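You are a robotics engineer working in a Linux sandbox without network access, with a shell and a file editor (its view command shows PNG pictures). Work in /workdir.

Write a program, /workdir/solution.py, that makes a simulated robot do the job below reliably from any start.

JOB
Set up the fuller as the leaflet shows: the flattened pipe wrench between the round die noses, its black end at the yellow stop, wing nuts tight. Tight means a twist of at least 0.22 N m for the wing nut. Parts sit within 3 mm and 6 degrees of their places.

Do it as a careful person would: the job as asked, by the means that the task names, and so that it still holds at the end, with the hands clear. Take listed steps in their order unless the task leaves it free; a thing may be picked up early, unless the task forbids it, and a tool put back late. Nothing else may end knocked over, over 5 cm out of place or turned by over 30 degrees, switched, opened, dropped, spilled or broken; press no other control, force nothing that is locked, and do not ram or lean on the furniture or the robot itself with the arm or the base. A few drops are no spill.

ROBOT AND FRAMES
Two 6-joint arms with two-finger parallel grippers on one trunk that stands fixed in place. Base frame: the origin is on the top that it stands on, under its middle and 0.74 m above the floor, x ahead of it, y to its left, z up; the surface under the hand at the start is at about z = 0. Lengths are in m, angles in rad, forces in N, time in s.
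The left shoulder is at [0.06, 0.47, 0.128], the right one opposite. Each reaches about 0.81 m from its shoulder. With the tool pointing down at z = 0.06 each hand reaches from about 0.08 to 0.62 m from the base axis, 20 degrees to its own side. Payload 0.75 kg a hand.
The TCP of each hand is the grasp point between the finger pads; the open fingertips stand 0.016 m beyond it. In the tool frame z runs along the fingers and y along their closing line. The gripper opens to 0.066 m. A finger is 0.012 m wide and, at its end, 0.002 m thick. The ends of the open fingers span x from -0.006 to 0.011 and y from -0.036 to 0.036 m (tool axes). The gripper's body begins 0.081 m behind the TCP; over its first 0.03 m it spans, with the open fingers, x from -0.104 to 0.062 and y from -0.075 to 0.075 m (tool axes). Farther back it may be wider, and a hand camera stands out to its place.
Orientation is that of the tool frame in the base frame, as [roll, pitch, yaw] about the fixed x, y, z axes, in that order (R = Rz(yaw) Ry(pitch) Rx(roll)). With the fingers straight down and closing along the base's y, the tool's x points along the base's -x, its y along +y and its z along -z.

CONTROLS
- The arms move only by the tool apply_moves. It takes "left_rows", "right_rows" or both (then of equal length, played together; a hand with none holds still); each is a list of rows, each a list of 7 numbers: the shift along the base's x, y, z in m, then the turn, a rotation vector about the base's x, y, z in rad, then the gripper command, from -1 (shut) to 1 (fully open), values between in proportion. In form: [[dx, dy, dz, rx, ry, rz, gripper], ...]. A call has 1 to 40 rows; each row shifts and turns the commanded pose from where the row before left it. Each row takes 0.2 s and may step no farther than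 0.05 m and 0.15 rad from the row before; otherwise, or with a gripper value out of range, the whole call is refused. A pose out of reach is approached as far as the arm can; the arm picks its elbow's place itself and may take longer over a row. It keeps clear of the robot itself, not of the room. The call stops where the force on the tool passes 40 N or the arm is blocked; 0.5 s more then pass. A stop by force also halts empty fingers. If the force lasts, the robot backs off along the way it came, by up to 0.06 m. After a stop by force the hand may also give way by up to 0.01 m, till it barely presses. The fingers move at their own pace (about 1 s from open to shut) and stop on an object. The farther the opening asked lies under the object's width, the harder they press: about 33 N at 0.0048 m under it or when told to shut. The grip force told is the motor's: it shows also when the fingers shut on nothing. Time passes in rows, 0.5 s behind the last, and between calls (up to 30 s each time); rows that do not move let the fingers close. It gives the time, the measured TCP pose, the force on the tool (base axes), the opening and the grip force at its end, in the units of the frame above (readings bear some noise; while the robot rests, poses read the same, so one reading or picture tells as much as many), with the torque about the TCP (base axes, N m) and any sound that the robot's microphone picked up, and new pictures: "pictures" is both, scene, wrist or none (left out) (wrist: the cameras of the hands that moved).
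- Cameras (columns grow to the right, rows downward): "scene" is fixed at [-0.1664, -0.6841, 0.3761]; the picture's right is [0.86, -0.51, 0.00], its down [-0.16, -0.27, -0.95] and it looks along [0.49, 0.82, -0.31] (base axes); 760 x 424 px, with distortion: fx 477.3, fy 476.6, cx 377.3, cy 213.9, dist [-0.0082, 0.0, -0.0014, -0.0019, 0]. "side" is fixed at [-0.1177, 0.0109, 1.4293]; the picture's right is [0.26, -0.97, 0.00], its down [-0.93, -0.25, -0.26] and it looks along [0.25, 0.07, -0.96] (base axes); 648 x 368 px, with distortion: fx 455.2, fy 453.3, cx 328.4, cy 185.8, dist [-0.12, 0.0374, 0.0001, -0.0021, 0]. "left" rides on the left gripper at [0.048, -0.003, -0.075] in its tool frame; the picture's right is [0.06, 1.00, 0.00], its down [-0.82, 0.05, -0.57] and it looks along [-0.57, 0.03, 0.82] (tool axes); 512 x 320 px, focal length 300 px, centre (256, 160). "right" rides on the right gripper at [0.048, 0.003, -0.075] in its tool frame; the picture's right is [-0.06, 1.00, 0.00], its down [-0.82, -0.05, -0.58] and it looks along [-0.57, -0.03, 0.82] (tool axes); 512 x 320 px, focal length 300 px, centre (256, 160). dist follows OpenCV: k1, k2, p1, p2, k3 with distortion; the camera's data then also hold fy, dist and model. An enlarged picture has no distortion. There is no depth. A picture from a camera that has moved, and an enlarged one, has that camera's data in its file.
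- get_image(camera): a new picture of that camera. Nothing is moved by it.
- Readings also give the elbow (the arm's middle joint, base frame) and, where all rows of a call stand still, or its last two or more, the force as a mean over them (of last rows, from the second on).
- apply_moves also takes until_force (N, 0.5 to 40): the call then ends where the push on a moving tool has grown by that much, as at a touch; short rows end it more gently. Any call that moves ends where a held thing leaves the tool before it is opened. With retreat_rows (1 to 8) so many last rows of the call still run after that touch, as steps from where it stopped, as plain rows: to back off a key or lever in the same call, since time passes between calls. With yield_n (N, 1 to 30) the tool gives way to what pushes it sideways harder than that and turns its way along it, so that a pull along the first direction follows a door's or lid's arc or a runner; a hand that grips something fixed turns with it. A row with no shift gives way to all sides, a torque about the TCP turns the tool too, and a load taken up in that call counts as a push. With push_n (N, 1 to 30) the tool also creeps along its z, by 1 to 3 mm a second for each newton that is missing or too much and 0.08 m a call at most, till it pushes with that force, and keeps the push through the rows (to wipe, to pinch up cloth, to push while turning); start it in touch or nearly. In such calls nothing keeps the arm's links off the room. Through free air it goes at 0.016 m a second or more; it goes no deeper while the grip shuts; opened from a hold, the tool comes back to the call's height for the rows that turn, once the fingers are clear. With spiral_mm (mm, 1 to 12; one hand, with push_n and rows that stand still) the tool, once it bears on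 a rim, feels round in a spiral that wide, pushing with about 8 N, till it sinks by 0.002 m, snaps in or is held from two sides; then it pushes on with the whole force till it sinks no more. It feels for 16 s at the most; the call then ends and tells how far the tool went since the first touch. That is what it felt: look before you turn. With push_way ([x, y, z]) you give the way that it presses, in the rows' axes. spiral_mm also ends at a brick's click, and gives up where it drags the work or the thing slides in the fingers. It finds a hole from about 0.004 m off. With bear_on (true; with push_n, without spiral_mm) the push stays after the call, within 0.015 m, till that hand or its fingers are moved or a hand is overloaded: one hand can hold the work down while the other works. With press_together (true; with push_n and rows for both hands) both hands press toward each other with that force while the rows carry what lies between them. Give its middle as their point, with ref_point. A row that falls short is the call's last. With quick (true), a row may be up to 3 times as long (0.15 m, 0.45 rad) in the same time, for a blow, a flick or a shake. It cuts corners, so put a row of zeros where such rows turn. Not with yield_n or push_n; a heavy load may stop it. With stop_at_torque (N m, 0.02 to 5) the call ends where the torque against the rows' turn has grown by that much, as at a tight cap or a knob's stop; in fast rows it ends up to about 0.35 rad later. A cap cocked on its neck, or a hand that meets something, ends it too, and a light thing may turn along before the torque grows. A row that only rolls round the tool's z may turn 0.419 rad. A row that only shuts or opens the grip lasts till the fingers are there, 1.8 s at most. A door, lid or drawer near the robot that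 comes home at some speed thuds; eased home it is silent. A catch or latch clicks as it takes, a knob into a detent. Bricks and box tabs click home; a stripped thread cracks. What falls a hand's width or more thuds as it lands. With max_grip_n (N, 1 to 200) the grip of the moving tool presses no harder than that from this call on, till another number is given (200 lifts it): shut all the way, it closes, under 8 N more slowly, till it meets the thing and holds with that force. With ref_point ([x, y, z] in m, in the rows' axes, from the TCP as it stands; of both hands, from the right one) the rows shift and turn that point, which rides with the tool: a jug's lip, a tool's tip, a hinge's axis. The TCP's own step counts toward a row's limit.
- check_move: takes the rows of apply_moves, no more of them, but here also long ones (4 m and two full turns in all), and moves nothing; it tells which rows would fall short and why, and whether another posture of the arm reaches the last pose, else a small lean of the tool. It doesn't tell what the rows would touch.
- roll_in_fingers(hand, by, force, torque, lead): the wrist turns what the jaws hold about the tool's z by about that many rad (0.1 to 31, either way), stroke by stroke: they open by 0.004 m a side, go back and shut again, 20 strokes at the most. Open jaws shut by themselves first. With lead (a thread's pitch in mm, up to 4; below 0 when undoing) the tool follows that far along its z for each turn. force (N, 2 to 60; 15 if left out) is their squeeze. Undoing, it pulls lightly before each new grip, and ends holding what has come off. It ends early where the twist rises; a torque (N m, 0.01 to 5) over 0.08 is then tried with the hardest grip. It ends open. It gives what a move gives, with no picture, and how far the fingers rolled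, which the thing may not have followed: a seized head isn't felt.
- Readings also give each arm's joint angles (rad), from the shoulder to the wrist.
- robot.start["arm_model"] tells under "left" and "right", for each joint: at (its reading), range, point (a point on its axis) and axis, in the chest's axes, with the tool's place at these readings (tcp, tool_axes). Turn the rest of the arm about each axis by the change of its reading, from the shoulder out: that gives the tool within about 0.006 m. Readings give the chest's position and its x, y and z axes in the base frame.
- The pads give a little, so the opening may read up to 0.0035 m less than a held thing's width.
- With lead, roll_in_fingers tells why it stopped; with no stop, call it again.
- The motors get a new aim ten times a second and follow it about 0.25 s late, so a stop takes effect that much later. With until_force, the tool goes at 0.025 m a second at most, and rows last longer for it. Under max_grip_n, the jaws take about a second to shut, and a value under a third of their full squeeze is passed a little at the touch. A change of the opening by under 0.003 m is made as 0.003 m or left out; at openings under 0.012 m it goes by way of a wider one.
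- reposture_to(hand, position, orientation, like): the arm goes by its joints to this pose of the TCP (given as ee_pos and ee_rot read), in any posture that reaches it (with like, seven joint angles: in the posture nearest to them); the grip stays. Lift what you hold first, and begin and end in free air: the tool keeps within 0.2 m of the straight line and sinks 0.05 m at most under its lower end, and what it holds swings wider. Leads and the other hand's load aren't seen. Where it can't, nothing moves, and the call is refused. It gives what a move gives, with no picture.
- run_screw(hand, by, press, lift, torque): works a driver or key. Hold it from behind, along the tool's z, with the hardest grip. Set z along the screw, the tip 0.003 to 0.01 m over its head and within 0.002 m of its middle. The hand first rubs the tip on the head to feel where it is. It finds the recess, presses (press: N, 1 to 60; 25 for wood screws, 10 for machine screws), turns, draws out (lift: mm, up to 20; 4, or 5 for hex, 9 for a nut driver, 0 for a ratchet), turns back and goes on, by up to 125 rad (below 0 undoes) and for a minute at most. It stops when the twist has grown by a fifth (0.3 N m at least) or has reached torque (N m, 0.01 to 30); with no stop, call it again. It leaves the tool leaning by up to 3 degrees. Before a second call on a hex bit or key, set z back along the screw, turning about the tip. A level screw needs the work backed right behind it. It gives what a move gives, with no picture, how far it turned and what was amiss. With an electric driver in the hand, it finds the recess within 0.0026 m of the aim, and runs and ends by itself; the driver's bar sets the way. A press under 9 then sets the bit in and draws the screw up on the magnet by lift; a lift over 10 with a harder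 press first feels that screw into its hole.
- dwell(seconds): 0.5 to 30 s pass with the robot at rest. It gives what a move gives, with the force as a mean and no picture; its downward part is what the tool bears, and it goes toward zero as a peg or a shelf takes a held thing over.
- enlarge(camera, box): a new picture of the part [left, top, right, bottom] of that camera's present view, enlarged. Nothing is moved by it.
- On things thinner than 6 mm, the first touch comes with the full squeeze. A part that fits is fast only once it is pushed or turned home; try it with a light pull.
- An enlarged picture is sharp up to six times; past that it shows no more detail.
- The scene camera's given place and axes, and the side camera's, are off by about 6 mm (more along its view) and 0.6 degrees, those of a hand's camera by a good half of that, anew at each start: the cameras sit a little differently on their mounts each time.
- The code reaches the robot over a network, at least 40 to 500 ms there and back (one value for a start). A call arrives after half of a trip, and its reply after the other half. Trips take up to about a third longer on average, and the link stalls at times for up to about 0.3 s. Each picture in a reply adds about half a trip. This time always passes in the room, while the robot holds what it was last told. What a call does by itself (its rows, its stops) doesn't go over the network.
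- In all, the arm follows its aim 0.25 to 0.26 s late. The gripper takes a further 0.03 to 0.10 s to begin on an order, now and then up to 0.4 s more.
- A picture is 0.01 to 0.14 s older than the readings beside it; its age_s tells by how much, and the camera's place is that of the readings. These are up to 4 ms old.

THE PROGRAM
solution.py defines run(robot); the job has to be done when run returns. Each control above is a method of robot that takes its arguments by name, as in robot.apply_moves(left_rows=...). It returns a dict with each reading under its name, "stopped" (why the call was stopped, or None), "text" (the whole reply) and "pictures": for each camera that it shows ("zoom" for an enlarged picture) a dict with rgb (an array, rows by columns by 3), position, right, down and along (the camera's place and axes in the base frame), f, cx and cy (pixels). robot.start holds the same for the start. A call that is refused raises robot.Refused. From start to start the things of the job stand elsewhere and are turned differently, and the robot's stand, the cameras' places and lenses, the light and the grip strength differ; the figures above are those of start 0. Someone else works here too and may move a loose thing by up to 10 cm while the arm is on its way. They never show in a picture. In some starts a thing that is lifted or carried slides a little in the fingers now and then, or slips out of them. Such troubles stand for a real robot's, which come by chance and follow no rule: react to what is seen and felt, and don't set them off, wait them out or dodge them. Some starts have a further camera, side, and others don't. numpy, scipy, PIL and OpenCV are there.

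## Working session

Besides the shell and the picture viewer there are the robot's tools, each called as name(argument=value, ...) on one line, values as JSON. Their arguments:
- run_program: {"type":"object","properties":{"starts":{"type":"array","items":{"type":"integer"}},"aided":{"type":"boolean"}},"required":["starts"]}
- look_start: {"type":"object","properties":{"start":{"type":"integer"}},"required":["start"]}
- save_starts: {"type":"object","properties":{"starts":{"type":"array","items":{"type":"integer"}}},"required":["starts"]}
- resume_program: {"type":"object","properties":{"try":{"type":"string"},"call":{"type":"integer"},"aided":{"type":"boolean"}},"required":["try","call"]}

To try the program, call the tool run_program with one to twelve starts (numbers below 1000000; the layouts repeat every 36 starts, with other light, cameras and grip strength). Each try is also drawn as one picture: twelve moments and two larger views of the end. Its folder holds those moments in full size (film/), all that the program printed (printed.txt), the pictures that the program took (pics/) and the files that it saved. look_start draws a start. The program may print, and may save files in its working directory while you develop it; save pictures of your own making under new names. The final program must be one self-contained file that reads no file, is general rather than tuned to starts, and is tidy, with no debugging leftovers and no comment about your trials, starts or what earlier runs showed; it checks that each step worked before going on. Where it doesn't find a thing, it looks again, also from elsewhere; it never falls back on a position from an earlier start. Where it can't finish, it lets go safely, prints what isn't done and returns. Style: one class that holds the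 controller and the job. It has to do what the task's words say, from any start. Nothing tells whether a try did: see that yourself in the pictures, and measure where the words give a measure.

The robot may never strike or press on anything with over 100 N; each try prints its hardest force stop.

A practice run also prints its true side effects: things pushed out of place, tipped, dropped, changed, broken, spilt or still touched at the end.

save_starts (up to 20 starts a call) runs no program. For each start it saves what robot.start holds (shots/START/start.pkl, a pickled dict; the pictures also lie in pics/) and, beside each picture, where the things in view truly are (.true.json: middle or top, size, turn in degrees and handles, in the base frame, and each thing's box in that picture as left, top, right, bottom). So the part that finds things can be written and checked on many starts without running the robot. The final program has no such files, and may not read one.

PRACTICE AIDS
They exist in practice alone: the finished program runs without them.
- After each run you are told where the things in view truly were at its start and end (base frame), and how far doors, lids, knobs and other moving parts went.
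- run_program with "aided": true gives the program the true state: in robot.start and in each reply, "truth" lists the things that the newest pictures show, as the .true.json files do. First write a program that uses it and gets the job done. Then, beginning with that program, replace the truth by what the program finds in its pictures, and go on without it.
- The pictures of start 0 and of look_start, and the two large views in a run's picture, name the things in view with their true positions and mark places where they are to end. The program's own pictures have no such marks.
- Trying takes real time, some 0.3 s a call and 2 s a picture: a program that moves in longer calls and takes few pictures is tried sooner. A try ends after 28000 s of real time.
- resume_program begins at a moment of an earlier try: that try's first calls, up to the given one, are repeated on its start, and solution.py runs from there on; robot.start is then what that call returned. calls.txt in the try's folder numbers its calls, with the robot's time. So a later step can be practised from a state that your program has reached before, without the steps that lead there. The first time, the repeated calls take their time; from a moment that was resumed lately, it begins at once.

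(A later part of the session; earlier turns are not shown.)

```bash
cd /workdir && cat src/e_parts.py src/g_find.py src/i_plan.py
```

```text
# ---------------------------------------------------------------- the parts: how they may lie, are held, and are to end

def stance(model, down):
    """The model on the table, with one of its directions pointing down."""
    frame = pose(axes=Rotation.align_vectors([-Z], [unit(np.array(down, float))])[0].as_matrix())
    return raised(frame, -lowest(model, frame))


def grasps_of(model, pinches, flips):
    """The poses of the tool, in a part's frame, at which it can pinch the part without touching it elsewhere."""
    grasps, skin = [], np.insert(model.skin + Z, 3, 1, axis=1)
    for (point, line, width, cost, fitting), flip, tilt in itertools.product(pinches, flips, np.arange(-170, 181, 10) * DEG):
        along = turn(line * tilt) @ -Z
        axes = np.c_[np.cross(flip * line, along), flip * line, along]
        frame = pose(np.array(point) * MM + Z * 3 * MM * abs(np.sin(tilt)) - axes @ PAD, axes)
        if clearance(raised(frame, 1), (width + 8) * MM, skin) > 2 * MM:
            grasps.append(Record(frame=frame, width=width * MM, cost=cost, fitting=fitting))
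    return grasps


def kind_of(model, paint, downs=(-Z,), turns=1, pinches=(), goals=(), entry=0):
    """Downs: the sides that it can lie on. Turns: how many turns about z leave it alike. Pinches: the pads' middle, their closing
    line, the width between them, and a cost for carrying and one for fitting it so. Goals: its poses on the base. Entry: how far it
    has to be lowered into them."""
    painted = model.faces[model.faces[:, 6] == paint]
    return Record(model=model, paint=paint, key=painted[:, :3].mean(axis=0), area=len(painted) * (1.5 * model.spacing) ** 2 / 4,
                  stances=[stance(model, down) for down in downs], turns=turns, entry=entry * MM,
                  alike=[spun(Z * 2 * np.pi * index / turns) for index in range(turns)],
                  grasps=grasps_of(model, pinches, BOTH[:1 + turns % 2]),
                  goals=[pose(np.array(goal[:3]) * MM, turn(Z * sum(goal[3:]) * DEG)) for goal in goals])


def all_kinds():
    """The kinds of parts, in the leaflet's order."""
    nut_pinches = [((0, 0, 7), turn(Z * yaw * DEG) @ Y, 20.4, abs(yaw) / 30, 0) for yaw in (0, 18, -18, 36, -36)] + [((0, 0, 14), X, 44, 1, 2)]
    wrench_pinches = [((21.5, 0, 7), Y, 24, 0.5, 0), ((33, 0, 7), Y, 24, 0, 0), ((50.5, 0, 7), Y, 24, 3, 1)]
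    kinds = {
        "short die": kind_of(die_shape(34, True), BLACK, (-Z, X, Y), 2, [((0, 0, 21), Y, 44, 0, 0), ((0, 0, 21), X, 14, 0.5, 6)], [(0, 0, 12)], 12.2),
        "stock rest": kind_of(rest_shape(), GREEN, (-Z, (1, 0, 0.16), (0, 1, -0.19), Z), 2, [((0, 0, 31), Y, 42, 0, 0), ((0, 0, 27), X, 14, 0, 6)],
                              [(FRONT_POCKET_X, 0, 12)], 12.2),
        "wrench": kind_of(wrench_shape(), RED, (-Z, Z, -Y), 1, wrench_pinches, [(-62.5, 0, 46, 180)], 14.7),
        "sleeve": kind_of(sleeve_shape(), STEEL, (-Z, X), 24, [((0, 0, 40), Y, 22, 0, 0)], [(0, side * STUD_Y, 12) for side in BOTH], 80.3),
        "guide": kind_of(guide_shape(), BLUE, (-Z, Z, X), 2, [((0, 0, 19), Y, 55.6, 0, 0), ((0, 0, 19), X, 25.6, 0, 2.5)], [(0, 0, 66)], 26.3),
        "wing nut": kind_of(nut_shape(), BRASS, (-Z, (0, 12.3, 8), Z), 2, nut_pinches, [(0, side * STUD_Y, 87) for side in BOTH], 5.8),
        "long die": kind_of(die_shape(64, False), BLACK, (X, Y, Z), 2, [((0, 0, 53), Y, 44, 0, 0), ((0, 0, 53), X, 14, 0.5, 4)], [(0, 0, 50.5)], 41.5)}
    kinds["sleeve"].alike += [pose(Z * 54 * MM, turn(Y * np.pi)) @ alike for alike in kinds["sleeve"].alike]
    return kinds


RACK_SLOTS = {"short die": pose(np.array([-35, 40, 4]) * MM), "long die": pose(np.array([35, -40, 4]) * MM)}
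# The tool's pose on a wing nut that it turns; the nut's height when it is down on the guide; its thread's pitch.
NUT_GRIP = pose(np.array([2.5, 0, 19]) * MM, DOWN)
NUT_SEAT, PITCH = 78 * MM, 1.5 * MM

    # ------------------------------------------------------------ finding things

    def known(self, *but):
        return [thing for thing in self.things if thing.frame is not None and not any(thing is one for one in but)]

    def others(self, *but):
        """Model and pose of everything that is known to stand about."""
        return [(thing.model, thing.frame) for thing in self.known(*but)]

    def rate(self, view, model, frame, others, floor=0.0, reaches=(5, 3, 2, 2)):
        """A model fitted near a pose, standing on a floor, and how convincing that is."""
        prior = spread_of([8 * MM] * 2, 2 * MM, [1 * DEG] * 2, 8 * DEG)
        found = fit(view, model, frame, raised(frame, floor - lowest(model, frame)), prior, reaches, others)
        painted, found.shown = coverage(view, model, found.frame, others)
        found.score = found.support * np.sqrt(painted)
        found.painted = painted  # dev
        return found

    def sight(self, part, view, reach, least):
        """Fit a part anew near where it is believed to be. Tells whether it is there."""
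        others = self.others(part)
        starts = [part.frame] + [frame for _, frame in slide(view, part.model, part.frame, reach, others, 2)]
        fits = [self.rate(view, part.model, start, others, part.floor, (reach / 3, reach / 4, 5, 3, 2, 2)) for start in starts]
        found = max(fits, key=lambda one: one.score)
        self.snap(view, "sight %s p%.2f" % (part.name, found.painted), part.model, found.frame, others, found.score, gap(part.frame, found.frame))  # dev
        if found.score > least:
            part.frame = found.frame
        return found.score > least

    def spot(self, kind, views, others, stances, wanted=1):
        """Poses at which things of a kind show in the views, best first, each with its score."""
        leads, finds, tried = [], [], []
        for view in views:
            for middle, area in patches(view, kind.paint, others):
                place = on_level(view, middle[None], kind.key[2])[0]
                distance = length(place - view.frame[:3, 3])
                share = area * (distance / view.focal) ** 2 / kind.area
                if 0.15 < share < 2.2 and distance < 0.7 and -0.17 < place[0] < 0.6 and abs(place[1]) < 0.65:
                    leads.append((min(share, 0.9) / distance, view, middle, place, np.sqrt(area)))
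        for _, view, middle, place, size in sorted(leads, key=lambda lead: -lead[0]):
            if sum(length(place - other) < 0.025 for other in tried) >= 3 or len(tried) >= 12 * wanted:
                continue
            if any(score > CONVINCING and length(place[:2] - carry(frame, kind.key)[:2]) < 0.02 + np.sqrt(kind.area) / 2 for score, frame in finds):
                continue
            tried.append(place)
            guesses = []
            for lying in stances:
                period = 2 * np.pi / (kind.turns if lying[2, 2] > 0.9 else min(kind.turns, 2) if kind.turns > 2 else 1)
                for yaw in np.arange(0, period - 1e-6, 15 * DEG):
                    frame = spun(Z * yaw) @ lying
                    key = carry(frame, kind.key)
                    frame = nudged(frame, on_level(view, middle[None], key[2])[0] - key)
                    guesses += slide(view, kind.model, frame, max(10, 0.55 * size), others)
            guesses.sort(key=lambda guess: -guess[0])
            fits = [self.rate(view, kind.model, fit(view, kind.model, frame, frame, spread_of([0.02] * 2, 2 * MM, [1 * DEG] * 2, 15 * DEG),
                                                    (12, 8, 5) if size > 25 else (5,), others).frame, others) for _, frame in guesses[:4]]
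            if fits:
                finds.append(self.confirm(kind.model, max(fits, key=lambda found: found.score * found.shown ** 0.25).frame, views, others))
        finds.sort(key=lambda find: -find[0])
        return [find for index, find in enumerate(finds)
                if all(length(carry(find[1], kind.key) - carry(better[1], kind.key)) > 0.02 for better in finds[:index])]

    def confirm(self, model, frame, views, others):
        """The score of a pose over all views that show it, and that pose as the best of them sees it."""
        fits = []
        for view in views:
            distance = length(frame[:3, 3] - view.frame[:3, 3])
            if distance < 0.7 and coverage(view, model, frame, others)[1] > 0.35:
                found = self.rate(view, model, frame, others)
                fits.append((found.shown ** 2 * (0.4 / max(distance, 0.2)) ** 2, found))
        if not fits:
            return 0.0, frame
        score = sum(weight * found.score for weight, found in fits) / (sum(weight for weight, _ in fits) + 0.15)
        return score, max(fits, key=lambda one: one[0] * one[1].score ** 2)[1].frame

    def find_base(self, views):
        """Find the base in the views and calibrate both arms on it."""
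        kind = kind_of(self.base.model, BLUE)
        finds = [(score, frame, view) for view in views for score, frame in self.spot(kind, [view], [], kind.stances)[:1]]
        for _, frame, first in sorted(finds, key=lambda find: -find[0])[:3]:
            self.base.frame = heading(raised(frame, -frame[2, 3]))
            self.errors[:] = 0
            for reach in (45, 0):
                self.doubt, anchored = np.diag(ALL_ERRORS ** 2), set()
                for view in sorted(views, key=lambda view: view is not first):
                    self.forget(view.hand, 9)
                    view.frame = self.tool(view.hand, view.joints) @ view.hand.mount
                    if coverage(view, self.base.model, self.base.frame)[1] > 0.25 and self.anchor(view, reach=reach):
                        anchored.add(view.hand.name)
            for view in views:
                self.forget(view.hand, 9)
                view.frame = self.tool(view.hand, view.joints) @ view.hand.mount
            if len(anchored) == 2:
                return True
        self.base.frame = None
        return False

    def find_parts(self, views, any_stance):
        """Look in the views for whatever is not known to be anywhere."""
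        if self.leaflet.frame is None:
            self.leaflet.frame = find_leaflet(views)
        if self.rack.frame is None:
            full = kind_of(rack_shape([(self.kinds[name].model, slot) for name, slot in RACK_SLOTS.items()]), WOOD)
            for score, frame in self.spot(full, views, self.others(), full.stances)[:1]:
                self.trace("rack", score)  # dev
                if score > FAINT:
                    self.rack.frame = frame
                    for part in self.parts:
                        if part.name in RACK_SLOTS:
                            part.frame, part.floor = frame @ RACK_SLOTS[part.name], RACK_SLOTS[part.name][2, 3]
        for name in ("guide", "wrench", "stock rest", "wing nut", "sleeve", "short die", "long die"):
            kind, missing = self.kinds[name], [part for part in self.parts if part.name == name and part.frame is None]
            if missing and (name not in RACK_SLOTS or self.rack.frame is not None):
                finds = self.spot(kind, views, self.others(), kind.stances if any_stance else kind.stances[:1], len(missing))
                self.trace(name, [(round(float(score), 2), (frame[:3, 3] * 1e3).round().tolist(), round(float(frame[2, 2]), 1)) for score, frame in finds[:3]])  # dev
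                for part, (score, frame) in zip(missing, finds):
                    if score > FAINT:
                        part.frame, part.floor = frame, 0.0

    def outlook(self, hand, place, roll):
        """The posture that has the tool over a place, with the camera looking down and out at this roll of the wrist."""
        joints = self.joints_for(hand, pose(place, DOWN))
        joints[5] = roll
        return self.nearest_joints(hand, self.tool(hand, joints) @ spun(Y * 8 * DEG))

    def look_round(self, hand, place):
        """Views all round from over a place. The first of them also calibrate the hand's camera."""
        shots = []
        self.make_room(hand)
        for roll in np.arange(-150, 151, 60) * DEG * (1 if hand.joints[5] < 0 else -1):
            if shots:
                self.glide(hand, [self.outlook(hand, place, roll)], 0.04)
            else:
                self.travel(hand, self.outlook(hand, place, roll))
            shots.append((self.picture(hand), hand.joints))
        if hand.table is None:
            pictures = [picture for picture, _ in shots]
            hand.mount, hand.table = fit_mount(pictures, hand.mount, OPEN), table_colour(pictures)
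        return [self.view(hand, picture, joints, OPEN) for picture, joints in shots]

    def survey(self, wanted, any_stance):
        """Look over the bench with both hands, from one place after another, until the wanted parts are found."""
        for x, y, z in OUTLOOKS:
            views = []
            for hand in self.hands:
                with suppress(Setback):
                    views += self.look_round(hand, (x, y * hand.side, z))
            if self.base.frame is not None or self.find_base(views):
                self.find_parts(views, any_stance)
                if all(part.frame is not None for part in wanted):
                    return True
            any_stance = True
        return False

    def vantages(self, place, distance):
        """Hands and postures that have a place in view from a distance: the easiest first, and each from another side."""
        obstacles, options, eyes = self.obstacles(), [], []
        for hand, yaw, tilt in itertools.product(self.hands, np.arange(0, 360, 30), (0, 20, -20, 40)):
            axes = turn(Z * yaw * DEG) @ DOWN @ turn(Y * tilt * DEG)
            frame = pose(place - axes @ carry(hand.mount, distance * (Z - 0.15 * Y)), axes)
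            options.append((self.strain(hand, frame) + ((tilt - 10) / 20) ** 2, hand, frame))
        for cost, hand, frame in sorted(options, key=lambda option: option[0]):
            eye = (frame @ hand.mount)[:3, 3]
            if cost < np.inf and all(length(eye - other) > distance / 3 for other in eyes) and clearance(frame, OPEN, obstacles) > 0.03:
                eyes.append(eye)
                yield hand, self.joints_for(hand, frame)

    def look_from(self, hand, joints):
        self.make_room(hand)
        self.travel(hand, joints)
        return self.look(hand)

    def search(self, part):
        """Look for a lost part round where it was last, from several sides, and then all over the bench."""
        views = []
        for hand, joints in itertools.islice(self.vantages(part.last[:3, 3] * (1, 1, 0), 0.3), 4) if part.last is not None else ():
            with suppress(Setback):
                views.append(self.look_from(hand, joints))
                part.frame = part.last
                if not self.sight(part, views[-1], 10, CONVINCING):
                    part.frame = None
                if part.frame is None and len(views) > 1:
                    self.find_parts(views, True)
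                if part.frame is not None:
                    return
        if not self.survey([part], True):
            raise Setback("it is nowhere to be seen")

    # ------------------------------------------------------------ choosing hands, grasps and places to pass things on

    def strain(self, hand, frame):
        """How awkward a pose is for an arm; endless where it is out of reach."""
        if length(carry(frame, hand.arm.wrist) - hand.arm.points[1]) > 0.63:
            return np.inf
        joints = self.joints_for(hand, frame)
        spare = np.minimum(joints - hand.arm.limits[:, 0], hand.arm.limits[:, 1] - joints)
        inward = length(backed(frame, 0.05)[:3, 3] - hand.arm.points[1] * (1, 1, 0.27))
        if (spare < (0.012, 0.05, 0.05, 0.05, 0.05, 0.05)).any() or joints[2] < 0.42 or inward < 0.155:
            return np.inf
        near_limits = (np.maximum(1 - spare / (0.05, 0.3, 0.25, 0.4, 0.3, 0.4), 0) ** 2).sum() + (max(0.205 - inward, 0) / 0.015) ** 2
        return (max(0.9 - joints[2], 0) / 0.35) ** 2 + near_limits + 0.02 * joints[5] ** 2

    def hold(self, hand, kind, grasp, frame, rise, obstacles, leans=(0,)):
        """The best way for a hand to have a grasp on a part at a pose: its cost, the pose among the alike ones, the opening.
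        A hand that leans sideways tips the part into its grasp as the fingers close."""
        options = []
        for alike, lean in itertools.product(kind.alike, leans):
            grip = grasp.frame @ pose(PAD) @ spun(X * lean * DEG) @ pose(-PAD)
            tool = raised(frame @ alike @ grip, abs(np.sin(lean * DEG)) * grasp.width / 2)
            tilt = np.arccos(np.clip(-tool[2, 2], -1, 1))
            if tilt < 82 * DEG:
                cost = 0.5 * (tilt / (30 * DEG)) ** 2 + abs(lean) / 4 + self.strain(hand, tool) / 2
                options.append((cost + (self.strain(hand, raised(tool, rise)) / 2 if cost < np.inf else 0), frame @ alike, tool, lean))
        best, wary = Record(cost=np.inf), 3 * self.mishaps[hand.name, grasp.width, kind.paint]
        for cost, place, tool, lean in sorted(options, key=lambda option: option[0]):
            for extra in (0.03, 0.018, 0.01):
                least = cost + wary + 15 * (0.03 - extra)
                if least < best.cost:
                    opening = min(grasp.width + extra, OPEN)
                    room = clearance(tool, opening, obstacles, shut=grasp.width)
                    total = least + (max(0.012 - room, 0) / 0.006) ** 2
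                    if room > 2.5 * MM and total < best.cost:
                        best = Record(cost=total, frame=place, grip=inverse(place) @ tool, opening=opening, lean=lean)
        return best

    def holds(self, kind, frame, rise, obstacles, pairs, leans=(0,)):
        """For each pair of hand and grasp that can have a part at a pose, how it does so."""
        found = ((hand, grasp, self.hold(hand, kind, grasp, frame, rise, obstacles, leans)) for hand, grasp in pairs)
        return [(hand, grasp, hold) for hand, grasp, hold in found if hold.cost < np.inf]

    def legs(self, kind, starts, spot, obstacles):
        """The ways to bring a part from one of the starting holds to a spot on the table, best first."""
        found = [Record(hand=hand, grasp=grasp, start=start, end=self.hold(hand, kind, grasp, spot, 0.025, obstacles), goal=None)
                 for hand, grasp, start in starts]
        for leg in found:
            leg.cost = leg.start.cost + leg.end.cost + leg.grasp.cost
        return sorted((leg for leg in found if leg.cost < np.inf), key=lambda leg: leg.cost)

    def free_spots(self, kind, lying, hands, obstacles):
        """Poses on the bare table for a part in this stance, the handiest for the hands first."""
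        wrench = self.kinds["wrench"]
        nearest = cKDTree(np.vstack([obstacles[obstacles[:, 2] < 0.2, :2], carry(self.base.frame @ wrench.goals[0], wrench.model.skin)[:, :2]]))
        spots = []
        for yaw in np.arange(0, 2 * np.pi / (kind.turns if lying[2, 2] > 0.9 else 1) - 1e-6, 30 * DEG):
            frame = spun(Z * yaw) @ lying
            places = np.array(list(itertools.product(np.arange(0.08, 0.46, 0.025), np.arange(-0.4, 0.41, 0.025))))
            points = carry(frame, kind.model.skin[::len(kind.model.skin) // 40 + 1])[:, :2]
            room = nearest.query(places[:, None] + points)[0].min(axis=1)
            costs = (np.maximum(0.06 - room, 0) / 0.025) ** 2
            for hand, comfortable in hands:
                ahead, inward = ((places - hand.arm.points[1, :2]) * (1, -hand.side)).T
                radius, behind = np.hypot(ahead, inward), inward * np.cos(WAIST_LIMIT) - ahead * np.sin(WAIST_LIMIT)
                costs += ((np.maximum([radius - comfortable, 0.3 - radius, behind + 0.53 - comfortable], 0) / 0.03) ** 2).sum(axis=0)
            spots += [(cost, nudged(frame, place)) for cost, place, free in zip(costs, places, room) if free > 0.022]
        chosen = []
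        for _, frame in sorted(spots, key=lambda spot: spot[0]):
            if all(length(gap(frame, other) * (1, 1, 1, 0.1, 0.1, 0.1)) > 0.03 for other in chosen):
                chosen.append(frame)
                yield frame

    def plan(self, part, goal, direct):
        """The legs, best first, that take a part to its goal (if direct), or to a spot on the table from which it gets there."""
        kind, obstacles = part.kind, self.obstacles(part)
        pairs = [(hand, grasp) for hand in self.hands for grasp in kind.grasps]
        starts = self.holds(kind, part.frame, 0.025, obstacles, pairs)
        if kind.turns < 3 and min((start.cost for _, _, start in starts), default=np.inf) > 4:
            starts += self.holds(kind, part.frame, 0.025, obstacles, pairs, (12, -12, 22, -22))
        ends = self.holds(kind, self.base.frame @ goal, kind.entry + 0.012, obstacles, pairs)
        for _, grasp, end in ends:
            end.cost = 2 * end.cost + grasp.fitting
        legs = [Record(hand=hand, grasp=grasp, start=start, end=end, cost=start.cost + end.cost + grasp.cost, goal=goal)
                for hand, grasp, start in starts for other, same, end in ends if direct and other is hand and same is grasp]
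        for lying in kind.stances:
            if legs and (lying is not kind.stances[0] or lying[2, 2] < 0.9):
                break
            for giver, taker in itertools.product(self.hands, repeat=2):
                firsts = [start for start in starts if start[0] is giver]
                lasts = [end for end in ends if end[0] is taker]
                if firsts and lasts:
                    spots = self.free_spots(kind, lying, [(giver, 0.54), (taker, 0.51)], obstacles)
                    legs += self.relays(kind, firsts, lasts, spots, obstacles, min((leg.cost for leg in legs), default=np.inf))
        return legs

    def relays(self, kind, firsts, lasts, spots, obstacles, best):
        """Legs from one of the first holds to a spot, from which one of the last holds goes on. Stops where none would beat the best."""
        least, legs = RELAY_COST + sum(min(hold.cost for _, _, hold in holds) for holds in (firsts, lasts)), []
        for index, spot in enumerate(itertools.islice(spots, 60)):
            if best < least + 0.15 * index:
                break
            onward = self.legs(kind, lasts, spot, obstacles)
            for leg in self.legs(kind, firsts, spot, obstacles)[:3] if onward else ():
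                leg.cost += onward[0].cost + RELAY_COST
                legs.append(leg)
                best = min(best, leg.cost)
        return legs

    def possible(self, leg):
        """Whether the robot's own controller lets the hand get to both ends of a leg."""
        hand = leg.hand
        self.make_room(hand)
        for hold in (leg.start, leg.end):
            tool = hold.frame @ hold.grip
            joints = self.joints_for(hand, tool)
            above = self.nearest_joints(hand, backed(raised(tool, 0.03), 0.05))
            if not self.allowed(hand, [self.lifted(hand, hand.joints, 0.2, 0.55), self.lifted(hand, joints, 0.2, 0.55), above, joints]):
                return False
        return True
```

```bash
cd /workdir && cat src/b_models.py src/d_arm.py dev/hooks.py dev/tr.sh dev/sheet.py dev/t_plan.py dev/build.py
```

```text
# ---------------------------------------------------------------- the things, in mm, upright on z = 0

BLUE, YELLOW, GREEN, RED, BRASS, BLACK, STEEL, WOOD, PAPER = range(9)
BOTH = (1, -1)
STUD_Y, FRONT_POCKET_X = 75, -100
LEAFLET_PROFILE, LEAFLET_HALF_WIDTH = [(-96, 0), (37, 265), (96, 0)], 210


def base_shape():
    solids = [block((-34.4, 59.4), (-124.7, 124.7), (0, 12), BLUE), block((-127.2, -34.4), (-35, 35), (0, 12), BLUE),
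              block((46.5, 55.3), (-21.7, 21.7), (12, 60.7), YELLOW)]
    solids += collar(0, (7.6, 22.6), (15.7, 30.7), (12, 24.2), BLUE)
    solids += collar(FRONT_POCKET_X, (12.6, 16.6), (18.7, 22.7), (12, 24.2), BLUE)
    for side in BOTH:
        solids += [post(0, side * STUD_Y, [(6, 12), (6, 77.2)], STEEL, 16), post(0, side * STUD_Y, [(4.7, 77.2), (4.7, 92.3)], STEEL, 16)]
        solids += [post(x, side * 110, [(6.3, 12), (6.3, 16.2)], STEEL, 6) for x in (-20, 44.8)]
    return shape(solids, spacing=4)


def rack_shape(round_dies=()):
    """The rack with its two flat dies, and with those round ones that are given with their poses."""
    solids = [block((-54.7, 54.7), (-75, 75), (0, 16.8), WOOD)]
    solids += [solid(carry(frame, model.solids[0].points) / MM, BLACK) for model, frame in round_dies]
    solids += [block((-12, 12), (75 * side, 97 * side), (0, 3), BLACK) for side in BOTH]
    solids += [block((28, 42), (18, 62), (16.8, 68), STEEL), block((-42, -28), (-62, -18), (16.8, 38), STEEL)]
    return shape(solids, spacing=4)


def die_shape(height, nose_up):
    profile = [(7, 0), (-7, 0)] + [(7 * np.cos(a), height - 7 + 7 * np.sin(a)) for a in np.linspace(0, np.pi, 11)]
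    return shape([solid([(x, 22 * side, z if nose_up else height - z) for x, z in profile for side in BOTH], BLACK)])


def rest_shape():
    solids = [block((-12, 12), (-16, 16), (0, 14), GREEN), block((-6.8, 6.8), (-7.8, 7.8), (14, 26.3), GREEN),
              block((-7, 7), (-21, 21), (26.3, 34), GREEN)]
    ear = [(13.5, 34), (21, 34), (21, 46), (17, 46), (13.5, 41)]
    return shape(solids + [solid([(x, side * y, z) for x in (7, -7) for y, z in ear], GREEN) for side in BOTH])


def wrench_shape():
    """The black end points to -x and the loop to +y."""
    def stretch(sections, paint):
        return solid([(x, side * half, z) for x, half, zs in sections for side in BOTH for z in zs], paint)
    solids = [stretch([(-108.5, 15, (0, 4.5)), (-29, 15, (0, 4.5))], BLACK), stretch([(-29, 15, (0, 4.5)), (17, 11.7, (0, 14))], BLACK),
              block((17, 59), (-12, 12), (0, 14), RED), block((59, 100), (-13, 13), (0, 16), RED),
              block((100, 109), (-13, 13), (0, 16), STEEL), block((66, 74), (13, 35), (0, 16), RED),
              block((88, 96), (13, 35), (0, 16), RED), block((74, 88), (30, 35), (0, 16), RED)]
    return shape(solids, spacing=3)


def sleeve_shape():
    return shape([post(0, 0, [(11, 0), (11, 54)], STEEL)], [(0, 0, 54, 6.6, 1), (0, 0, 0, 6.6, -1)])


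def guide_shape():
    solids = collar(0, (7.6, 22.6), (17, 90), (0, 12), BLUE) + collar(0, (7.6, 22.6), (12.8, 27.8), (12, 26), BLUE)
    return shape(solids, [(0, side * STUD_Y, z, 6.6, facing) for side in BOTH for z, facing in ((12, 1), (0, -1))], spacing=3)


def nut_shape():
    wing = [(7.3, 1.8), (16, 5.9), (22, 14), (21.9, 20), (19, 24), (14, 24), (7.5, 12.3)]
    wings = [solid([(side * x, y, z) for x, z in wing for y in (2.2, -2.2)], BRASS) for side in BOTH]
    return shape([post(0, 0, [(10.2, 0), (10.2, 11.7)], BRASS)] + wings, [(0, 0, 11.7, 5.5, 1), (0, 0, 0, 5.5, -1)], spacing=1.5)


def leaflet_shape():
    return shape([solid([(x, side * LEAFLET_HALF_WIDTH, z) for x, z in LEAFLET_PROFILE for side in BOTH], PAPER)], spacing=9)


def robot_shape():
    """The feet of both arms, and the mast that leans back between them."""
    solids = [post(50, 470 * side, [(105, 0), (105, 22), (70, 80)], BLACK, 12) for side in BOTH]
    solids += [block((-150, 0), (415 * side, 525 * side), (0, 75), BLACK) for side in BOTH]
    mast = [(x + u, v, z) for x, z in ((0, 50), (-190, 500)) for u, v in circle(28, 8)]
    return shape(solids + [post(0, 0, [(50, 0), (50, 35), (38, 80)], BLACK, 12), solid(mast, BLACK)], spacing=9)


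# A finger in the tool frame, on the +y side of a shut gripper: its tapering body and the knuckle above it.
FINGER = [np.array([(8.6, 0, 16), (8.6, 2, 16), (-1.2, 0, 16), (-1.2, 2, 16),
                    (21.5, 6.3, -48), (21.5, 29.8, -48), (-24.6, 6.3, -48), (-24.6, 29.8, -48)]) * MM,
          np.array(list(itertools.product((4, 27.3), (5.5, 36), (-47, -56)))) * MM]
# The three straight edges that make its outline in the hand camera's picture.
FINGER_LINES = np.array([[(8.64, 1.9, 16), (17.9, 21.9, -30)], [(-1.19, -0.09, 16), (8.64, -0.09, 16)],
                         [(-17.97, 4.6, -30), (-1.19, -0.09, 16)]]) * MM

# The gripper's body, its camera and the wrist, in the tool frame.
HAND = [block((-104, 62), (-75, 75), (-125, -81), BLACK), block((25, 62), (-24, 24), (-81, -66), BLACK),
        block((-24, 24), (-58, 58), (-81, -56), BLACK), block((-55, 55), (-50, 50), (-255, -125), BLACK)]
FINGER_SOLIDS = [solid(points / MM, BLACK) for points in FINGER]
PAD = np.array([3.7, 0, 12]) * MM


# ---------------------------------------------------------------- an arm's geometry

JOINTS = [0, 1, 3, 4, 5, 6]
OPEN = 0.066
# Beyond these angles the controller holds that the arm would meet the robot's body, or the arm is too straight to steer.
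WAIST_LIMIT, ELBOW_LIMITS = 1.338, (0.3, 2.82)
DOWN = np.diag([-1.0, 1.0, -1.0])


def angle_about(axis, start, end):
    return np.arctan2(axis @ skew(start) @ end, start @ end - (axis @ start) * (axis @ end))


def forward(arm, joints):
    """The tool's pose, and for each joint its axis and a point on it."""
    moved, axes, points = np.eye(4), [], []
    for axis, point, angle in zip(arm.axes, arm.points, joints):
        axes.append(moved[:3, :3] @ axis)
        points.append(carry(moved, point))
        rotation = turn(axis * angle)
        moved = moved @ pose(point - rotation @ point, rotation)
    return moved @ arm.tool, np.array(axes), np.array(points)


def arm_of(model, chest):
    """The arm with all its joints at zero."""
    u, _, v = np.linalg.svd(np.transpose(model["tool_axes"]))
    arm = Record(axes=unit(np.array(model["axis"])[JOINTS]), points=np.array(model["point"])[JOINTS] + chest,
                 tool=pose(np.add(model["tcp"], chest), u @ v))
    tool, axes, points = forward(arm, -np.array(model["at"])[JOINTS])
    limits = np.array(model["range"])[JOINTS] + (0.1, -0.1)
    limits[0], limits[2] = (-WAIST_LIMIT, WAIST_LIMIT), ELBOW_LIMITS
    return Record(axes=axes, points=points, tool=tool, limits=limits, wrist=carry(inverse(tool), points[4]))


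def backward(arm, tool):
    """The joint angles, elbow up, that bring the tool to a pose; out of reach the elbow comes out straight."""
    axes, (_, shoulder, elbow, _, wrist, _) = arm.axes, arm.points
    reach = carry(tool, arm.wrist) - shoulder
    waist = angle_about(axes[0], wrist - shoulder, reach)
    upper, lower = elbow - shoulder, wrist - elbow
    cosine = (reach @ reach - upper @ upper - lower @ lower) / (2 * length(upper) * length(lower))
    bend = np.arccos(np.clip(cosine, -1, 1)) - angle_about(axes[2], upper, lower)
    lift = angle_about(axes[1], upper + turn(axes[2] * bend) @ lower, turn(-axes[0] * waist) @ reach)
    rest = turn(-axes[2] * bend) @ turn(-axes[1] * lift) @ turn(-axes[0] * waist) @ tool[:3, :3] @ arm.tool[:3, :3].T
    pointing = rest @ axes[5]
    twist = angle_about(axes[3], skew(axes[4]) @ axes[5], pointing)
    pitch = angle_about(axes[4], axes[5], turn(-axes[3] * twist) @ pointing)
    roll = angle_about(axes[5], axes[4], turn(-axes[4] * pitch) @ turn(-axes[3] * twist) @ rest @ axes[4])
    return np.array([waist, lift, bend, twist, pitch, roll])


def twists(axes, points, at):
    """The step of a frame at a point for a turn about each of the axes."""
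    return np.r_[np.cross(axes, at - points).T, axes.T]


def sag(joints):
    """How far the joints' aims lie from where gravity lets them come to rest."""
    radius = 0.306 * np.sin(joints[1] + 0.197) + 0.3 * np.sin(joints[1] + joints[2])
    return np.array([0, -0.045 * radius, -0.007, 0, -0.003, 0])


def drawn_in(arm, frame, reach):
    """The frame, shifted level toward the shoulder until the wrist is within this distance of it."""
    offset = carry(frame, arm.wrist) - arm.points[1]
    excess = length(offset[:2]) - np.sqrt(max(reach ** 2 - offset[2] ** 2, 0.04))
    return nudged(frame, -unit(offset[:2]) * max(excess, 0))


def in_steps(arm, corners, shift, angle):
    """Joint angles along straight lines through the corners, no farther apart than this shift and angle of the tool."""
    result = [corners[0]]
    for start, end in zip(corners, corners[1:]):
        frames = [forward(arm, joints)[0] for joints in np.linspace(start, end, 5)]
        steps = np.array([gap(*pair) for pair in zip(frames, frames[1:])])
        count = 4 * max(np.linalg.norm(steps[:, :3], axis=1).max() / shift, np.linalg.norm(steps[:, 3:], axis=1).max() / angle)
        result += list(np.linspace(start, end, int(count) + 2)[1:])
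    return result


def rows_through(arm, stations, opening):
    frames = [forward(arm, joints)[0] for joints in stations]
    return [[*gap(*pair).tolist(), float(np.clip(2 * opening / OPEN - 1, -1, 1))] for pair in zip(frames, frames[1:])]


def clearance(frame, opening, obstacles, load=None, shut=None):
    """How clear of the table and the obstacles the hand is at a pose, with a load (model, pose in the tool frame),
    or with its fingers anywhere between shut and this opening."""
    local = carry(inverse(frame), obstacles[:, :3])
    near = (abs(local) < (0.17, 0.14, 0.3)).all(axis=1) & (local[:, 2] < (0.17 if load else 0.05))
    local, leeway = local[near], obstacles[near, 3]
    nearest_half = np.clip(abs(local[:, 1]) - 5.3 * MM + 0.27 * local[:, 2], (shut or opening) / 2, opening / 2)
    mirrored = np.c_[local[:, 0], abs(local[:, 1]) - nearest_half, local[:, 2]]
    gaps = np.minimum(distance_to(HAND, local), distance_to(FINGER_SOLIDS, mirrored))
    corners = [piece.points for piece in HAND] + [finger_points(FINGER[0], side, opening) for side in BOTH]
    if load:
        gaps = np.minimum(gaps, distance_to(load[0].solids, carry(inverse(load[1]), local)))
        corners.append(carry(load[1], load[0].corners))
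    return min((gaps * leeway).min(initial=1), 3 * carry(frame, np.vstack(corners))[:, 2].min())


# ---- development hooks
import pickle, traceback, time, os
np.set_printoptions(linewidth=200, suppress=True, precision=1)
class Recorder:
    def __init__(self, robot):
        self.r, self.start, self.Refused, self.n = robot, robot.start, robot.Refused, 0
        self.log = [("start", {}, self.bare(robot.start))]
    def bare(self, reply):
        return {k: ({c: {a: b for a, b in p.items() if a != "rgb"} for c, p in v.items()} if k == "pictures" else v) for k, v in reply.items()}
    def __getattr__(self, name):
        def call(**kw):
            self.n += 1
            if self.n > globals().get("MAX_CALLS", 800) or self.log[-1][2].get("t", 0) - self.start["t"] > globals().get("MAX_TIME", 1500):
                print("DEV LIMIT"); raise KeyboardInterrupt
            reply = getattr(self.r, name)(**kw)
            self.log.append((name, kw, self.bare(reply)))
            return reply
        return call
def _trace(self, *words):
    with open("trace.txt", "a") as f:
        print("%d %.0fs" % (getattr(self.robot, "n", 0), self.now["t"]), *(("%.2f" % w) if isinstance(w, (float, np.floating)) else w for w in words), file=f)
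def _snap(self, view, label, model, frame, others, score, step):
    self.trace("  " + label, float(score), step * 1e3)
    im = np.clip(255 * (np.clip(view.rgb, 0, 9) * np.array([.72, .6, .44])) ** 0.7, 0, 255).astype(np.uint8)[:, :, ::-1].copy()
    for u in outline(view, model, frame, others).pixels:
        cv2.circle(im, (int(u[0] * 16), int(u[1] * 16)), 8, (255, 0, 255), -1, cv2.LINE_AA, 4)
    cv2.putText(im, "%d %s %.2f" % (self.robot.n, label, score), (4, 312), 0, 0.55, (0, 255, 255), 1)
    cv2.imwrite("s%04d_%s.jpg" % (self.robot.n, label.replace(" ", "_")), im, [1, 88])
def _checkpoint(self, label):
    self.trace("CHECKPOINT", label)
    pickle.dump({k: v for k, v in vars(self).items() if k not in ("robot", "views", "now")}, open("c%04d.pkl" % self.robot.n, "wb"))
GL = []
Fitter.glide_log = lambda self, hand, stations, aims, touching: GL.append((hand.name, stations[0], stations[-2], stations[-1], hand.slack.copy(), aims[0], aims[-1], hand.joints, touching, hand.held and hand.held.name, len(aims)))
Fitter.trace, Fitter.snap, Fitter.checkpoint = _trace, _snap, _checkpoint
def resumed(rec):
    F = Fitter.__new__(Fitter); vars(F).update(pickle.load(open(RESUME, "rb"))); F.robot, F.now = rec, rec.start
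    return F
def run(robot):
    rec = Recorder(robot); F = resumed(rec) if "RESUME" in globals() else Fitter(rec); t0 = time.process_time()
    try:
        EXPERIMENT(F) if "EXPERIMENT" in globals() else F.work()
    except KeyboardInterrupt:
        pass
    except Exception:
        F.trace(traceback.format_exc()); print("CRASH", traceback.format_exc()[-300:])
    F.trace("END cpu", time.process_time() - t0)
    pickle.dump(GL, open("glides.pkl", "wb"))
    pickle.dump(rec.log, open("log.pkl", "wb"))
#!/bin/bash
# tr.sh RUN [from-pattern] [exclude] [width] : compact trace
sed -n "/${2:-.}/,\$p" /workdir/runs/$1/trace.txt | grep -v "${3:-base True\|CHECKP\|base False 0.00}" | sed 's/\[ */[/g; s/  */ /g; s/\. / /g; s/\.\]/]/g' | cut -c1-${4:-170}
import sys,glob,cv2,numpy as np,os
# usage: sheet.py rundir pattern-or-call-range ...  -> /tmp/s.jpg
fs=[]; cols=3; sc=1
for a in sys.argv[1:]:
    if a.startswith('c='): cols=int(a[2:])
    elif a.startswith('s='): sc=float(a[2:])
    elif os.path.isdir('/workdir/runs/'+a): d='/workdir/runs/'+a
    elif a.replace('-','').isdigit():
        lo,hi=(a.split('-')*2)[:2]; fs+=[f for f in sorted(glob.glob(d+'/s*.jpg')) if int(lo)<=int(os.path.basename(f)[1:5])<=int(hi)]
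    else: fs+=sorted(glob.glob(d+'/'+a))
ims=[cv2.resize(cv2.imread(f),(int(512*sc),int(320*sc)),interpolation=cv2.INTER_CUBIC if sc>1 else cv2.INTER_AREA) for f in fs]
while len(ims)%cols: ims.append(ims[0]*0)
cv2.imwrite('/tmp/s.jpg',np.vstack([np.hstack(ims[r:r+cols]) for r in range(0,len(ims),cols)]),[1,90]); print(len(fs))
exec(open('/workdir/dev/v.py').read())
import json
NM={'guide':'guide','stock rest':'rest','wrench':'wrench','sleeve':'sleeve','wing nut':'nut','short die':'short','long die':'long'}
def truth_of(s):
    T={}
    for f in glob.glob(f'/workdir/shots/{s}/pics/*.true.json'):
        d=json.load(open(f)); d=d if isinstance(d,list) else d.get('things',d.get('truth'))
        for t in d: T[(t['name'],round(t['centre'][0],2),round(t['centre'][1],2))]=t
    return truth_frames({'truth':list(T.values())})
F0=None
for s in sys.argv[1:]:
    st=pickle.load(open(f'/workdir/shots/{s}/start.pkl','rb')); F=Fitter(Record(start=st)); TR=truth_of(s); t0=time.time()
    used=set()
    for p in F.parts:
        for i,(n,T) in enumerate(TR):
            if n==NM[p.name] and i not in used: p.frame=T; used.add(i); break
    D=dict(TR)
    if 'short' not in D and 'long' in D: D['short']=pose(D['long'][:3,3]+[-.07,.08,0]); D['rack']=pose(D['long'][:3,3]*[1,1,0]+[-.035,.04,0])
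    if 'rack' not in D: print(s,'no rack'); continue
    F.rack.frame=D['rack']; F.base.frame=pose(D['short'][:3,3]*[1,1,0]+[.031,.28,0]); F.leaflet.frame=D.get('leaflet')
    for p in F.parts:
        if p.name in RACK_SLOTS: p.frame=F.rack.frame@RACK_SLOTS[p.name]
    out=[]
    for name,kind in F.kinds.items():
        goals=list(kind.goals); parts=[p for p in F.parts if p.name==name and p.frame is not None]
        if len(parts)<len(goals): out.append(name[:5]+':unseen')
        n=0
        while parts and n<6:
            n+=1
            L=[(leg,p,i) for p in parts for i,g in enumerate(goals) for leg in F.plan(p,g,True)]
            if not L: out.append(name[:5]+':NONE'); break
            leg,p,i=min(L,key=lambda x:x[0].cost); p.frame=leg.end.frame
            tl=np.degrees(np.arccos(-(leg.start.frame@leg.grasp.frame)[2,2].clip(-1,1)))
            if leg.cost>(2.5 if leg.goal is not None else 0): out.append('%s:%s%s%.0f/%.0f(%.1f)'%(name[:5]+(' lean%d'%leg.start.lean if leg.start.lean else ''),leg.hand.name[0],'>' if leg.goal is not None else '~',tl,leg.grasp.width*1e3,leg.cost))
            if leg.goal is not None: goals.pop(i); parts=[q for q in parts if q is not p]; p.leeway=3
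    print(s,'%.0fs'%(time.time()-t0),' '.join(out),flush=True)
import glob,sys,re
src=''.join(open(f).read() for f in sorted(glob.glob('/workdir/src/*.py')))
if 'final' in sys.argv:
    src=''.join(l for l in src.splitlines(True) if not l.rstrip().endswith('# dev'))
else:
    src+=open('/workdir/dev/hooks.py').read()
    for extra in sys.argv[1:]: src+='\n'+open(extra).read()
compile(src,'solution.py','exec'); open('/workdir/solution.py','w').write(src); print(len(src.splitlines()),'lines')
```

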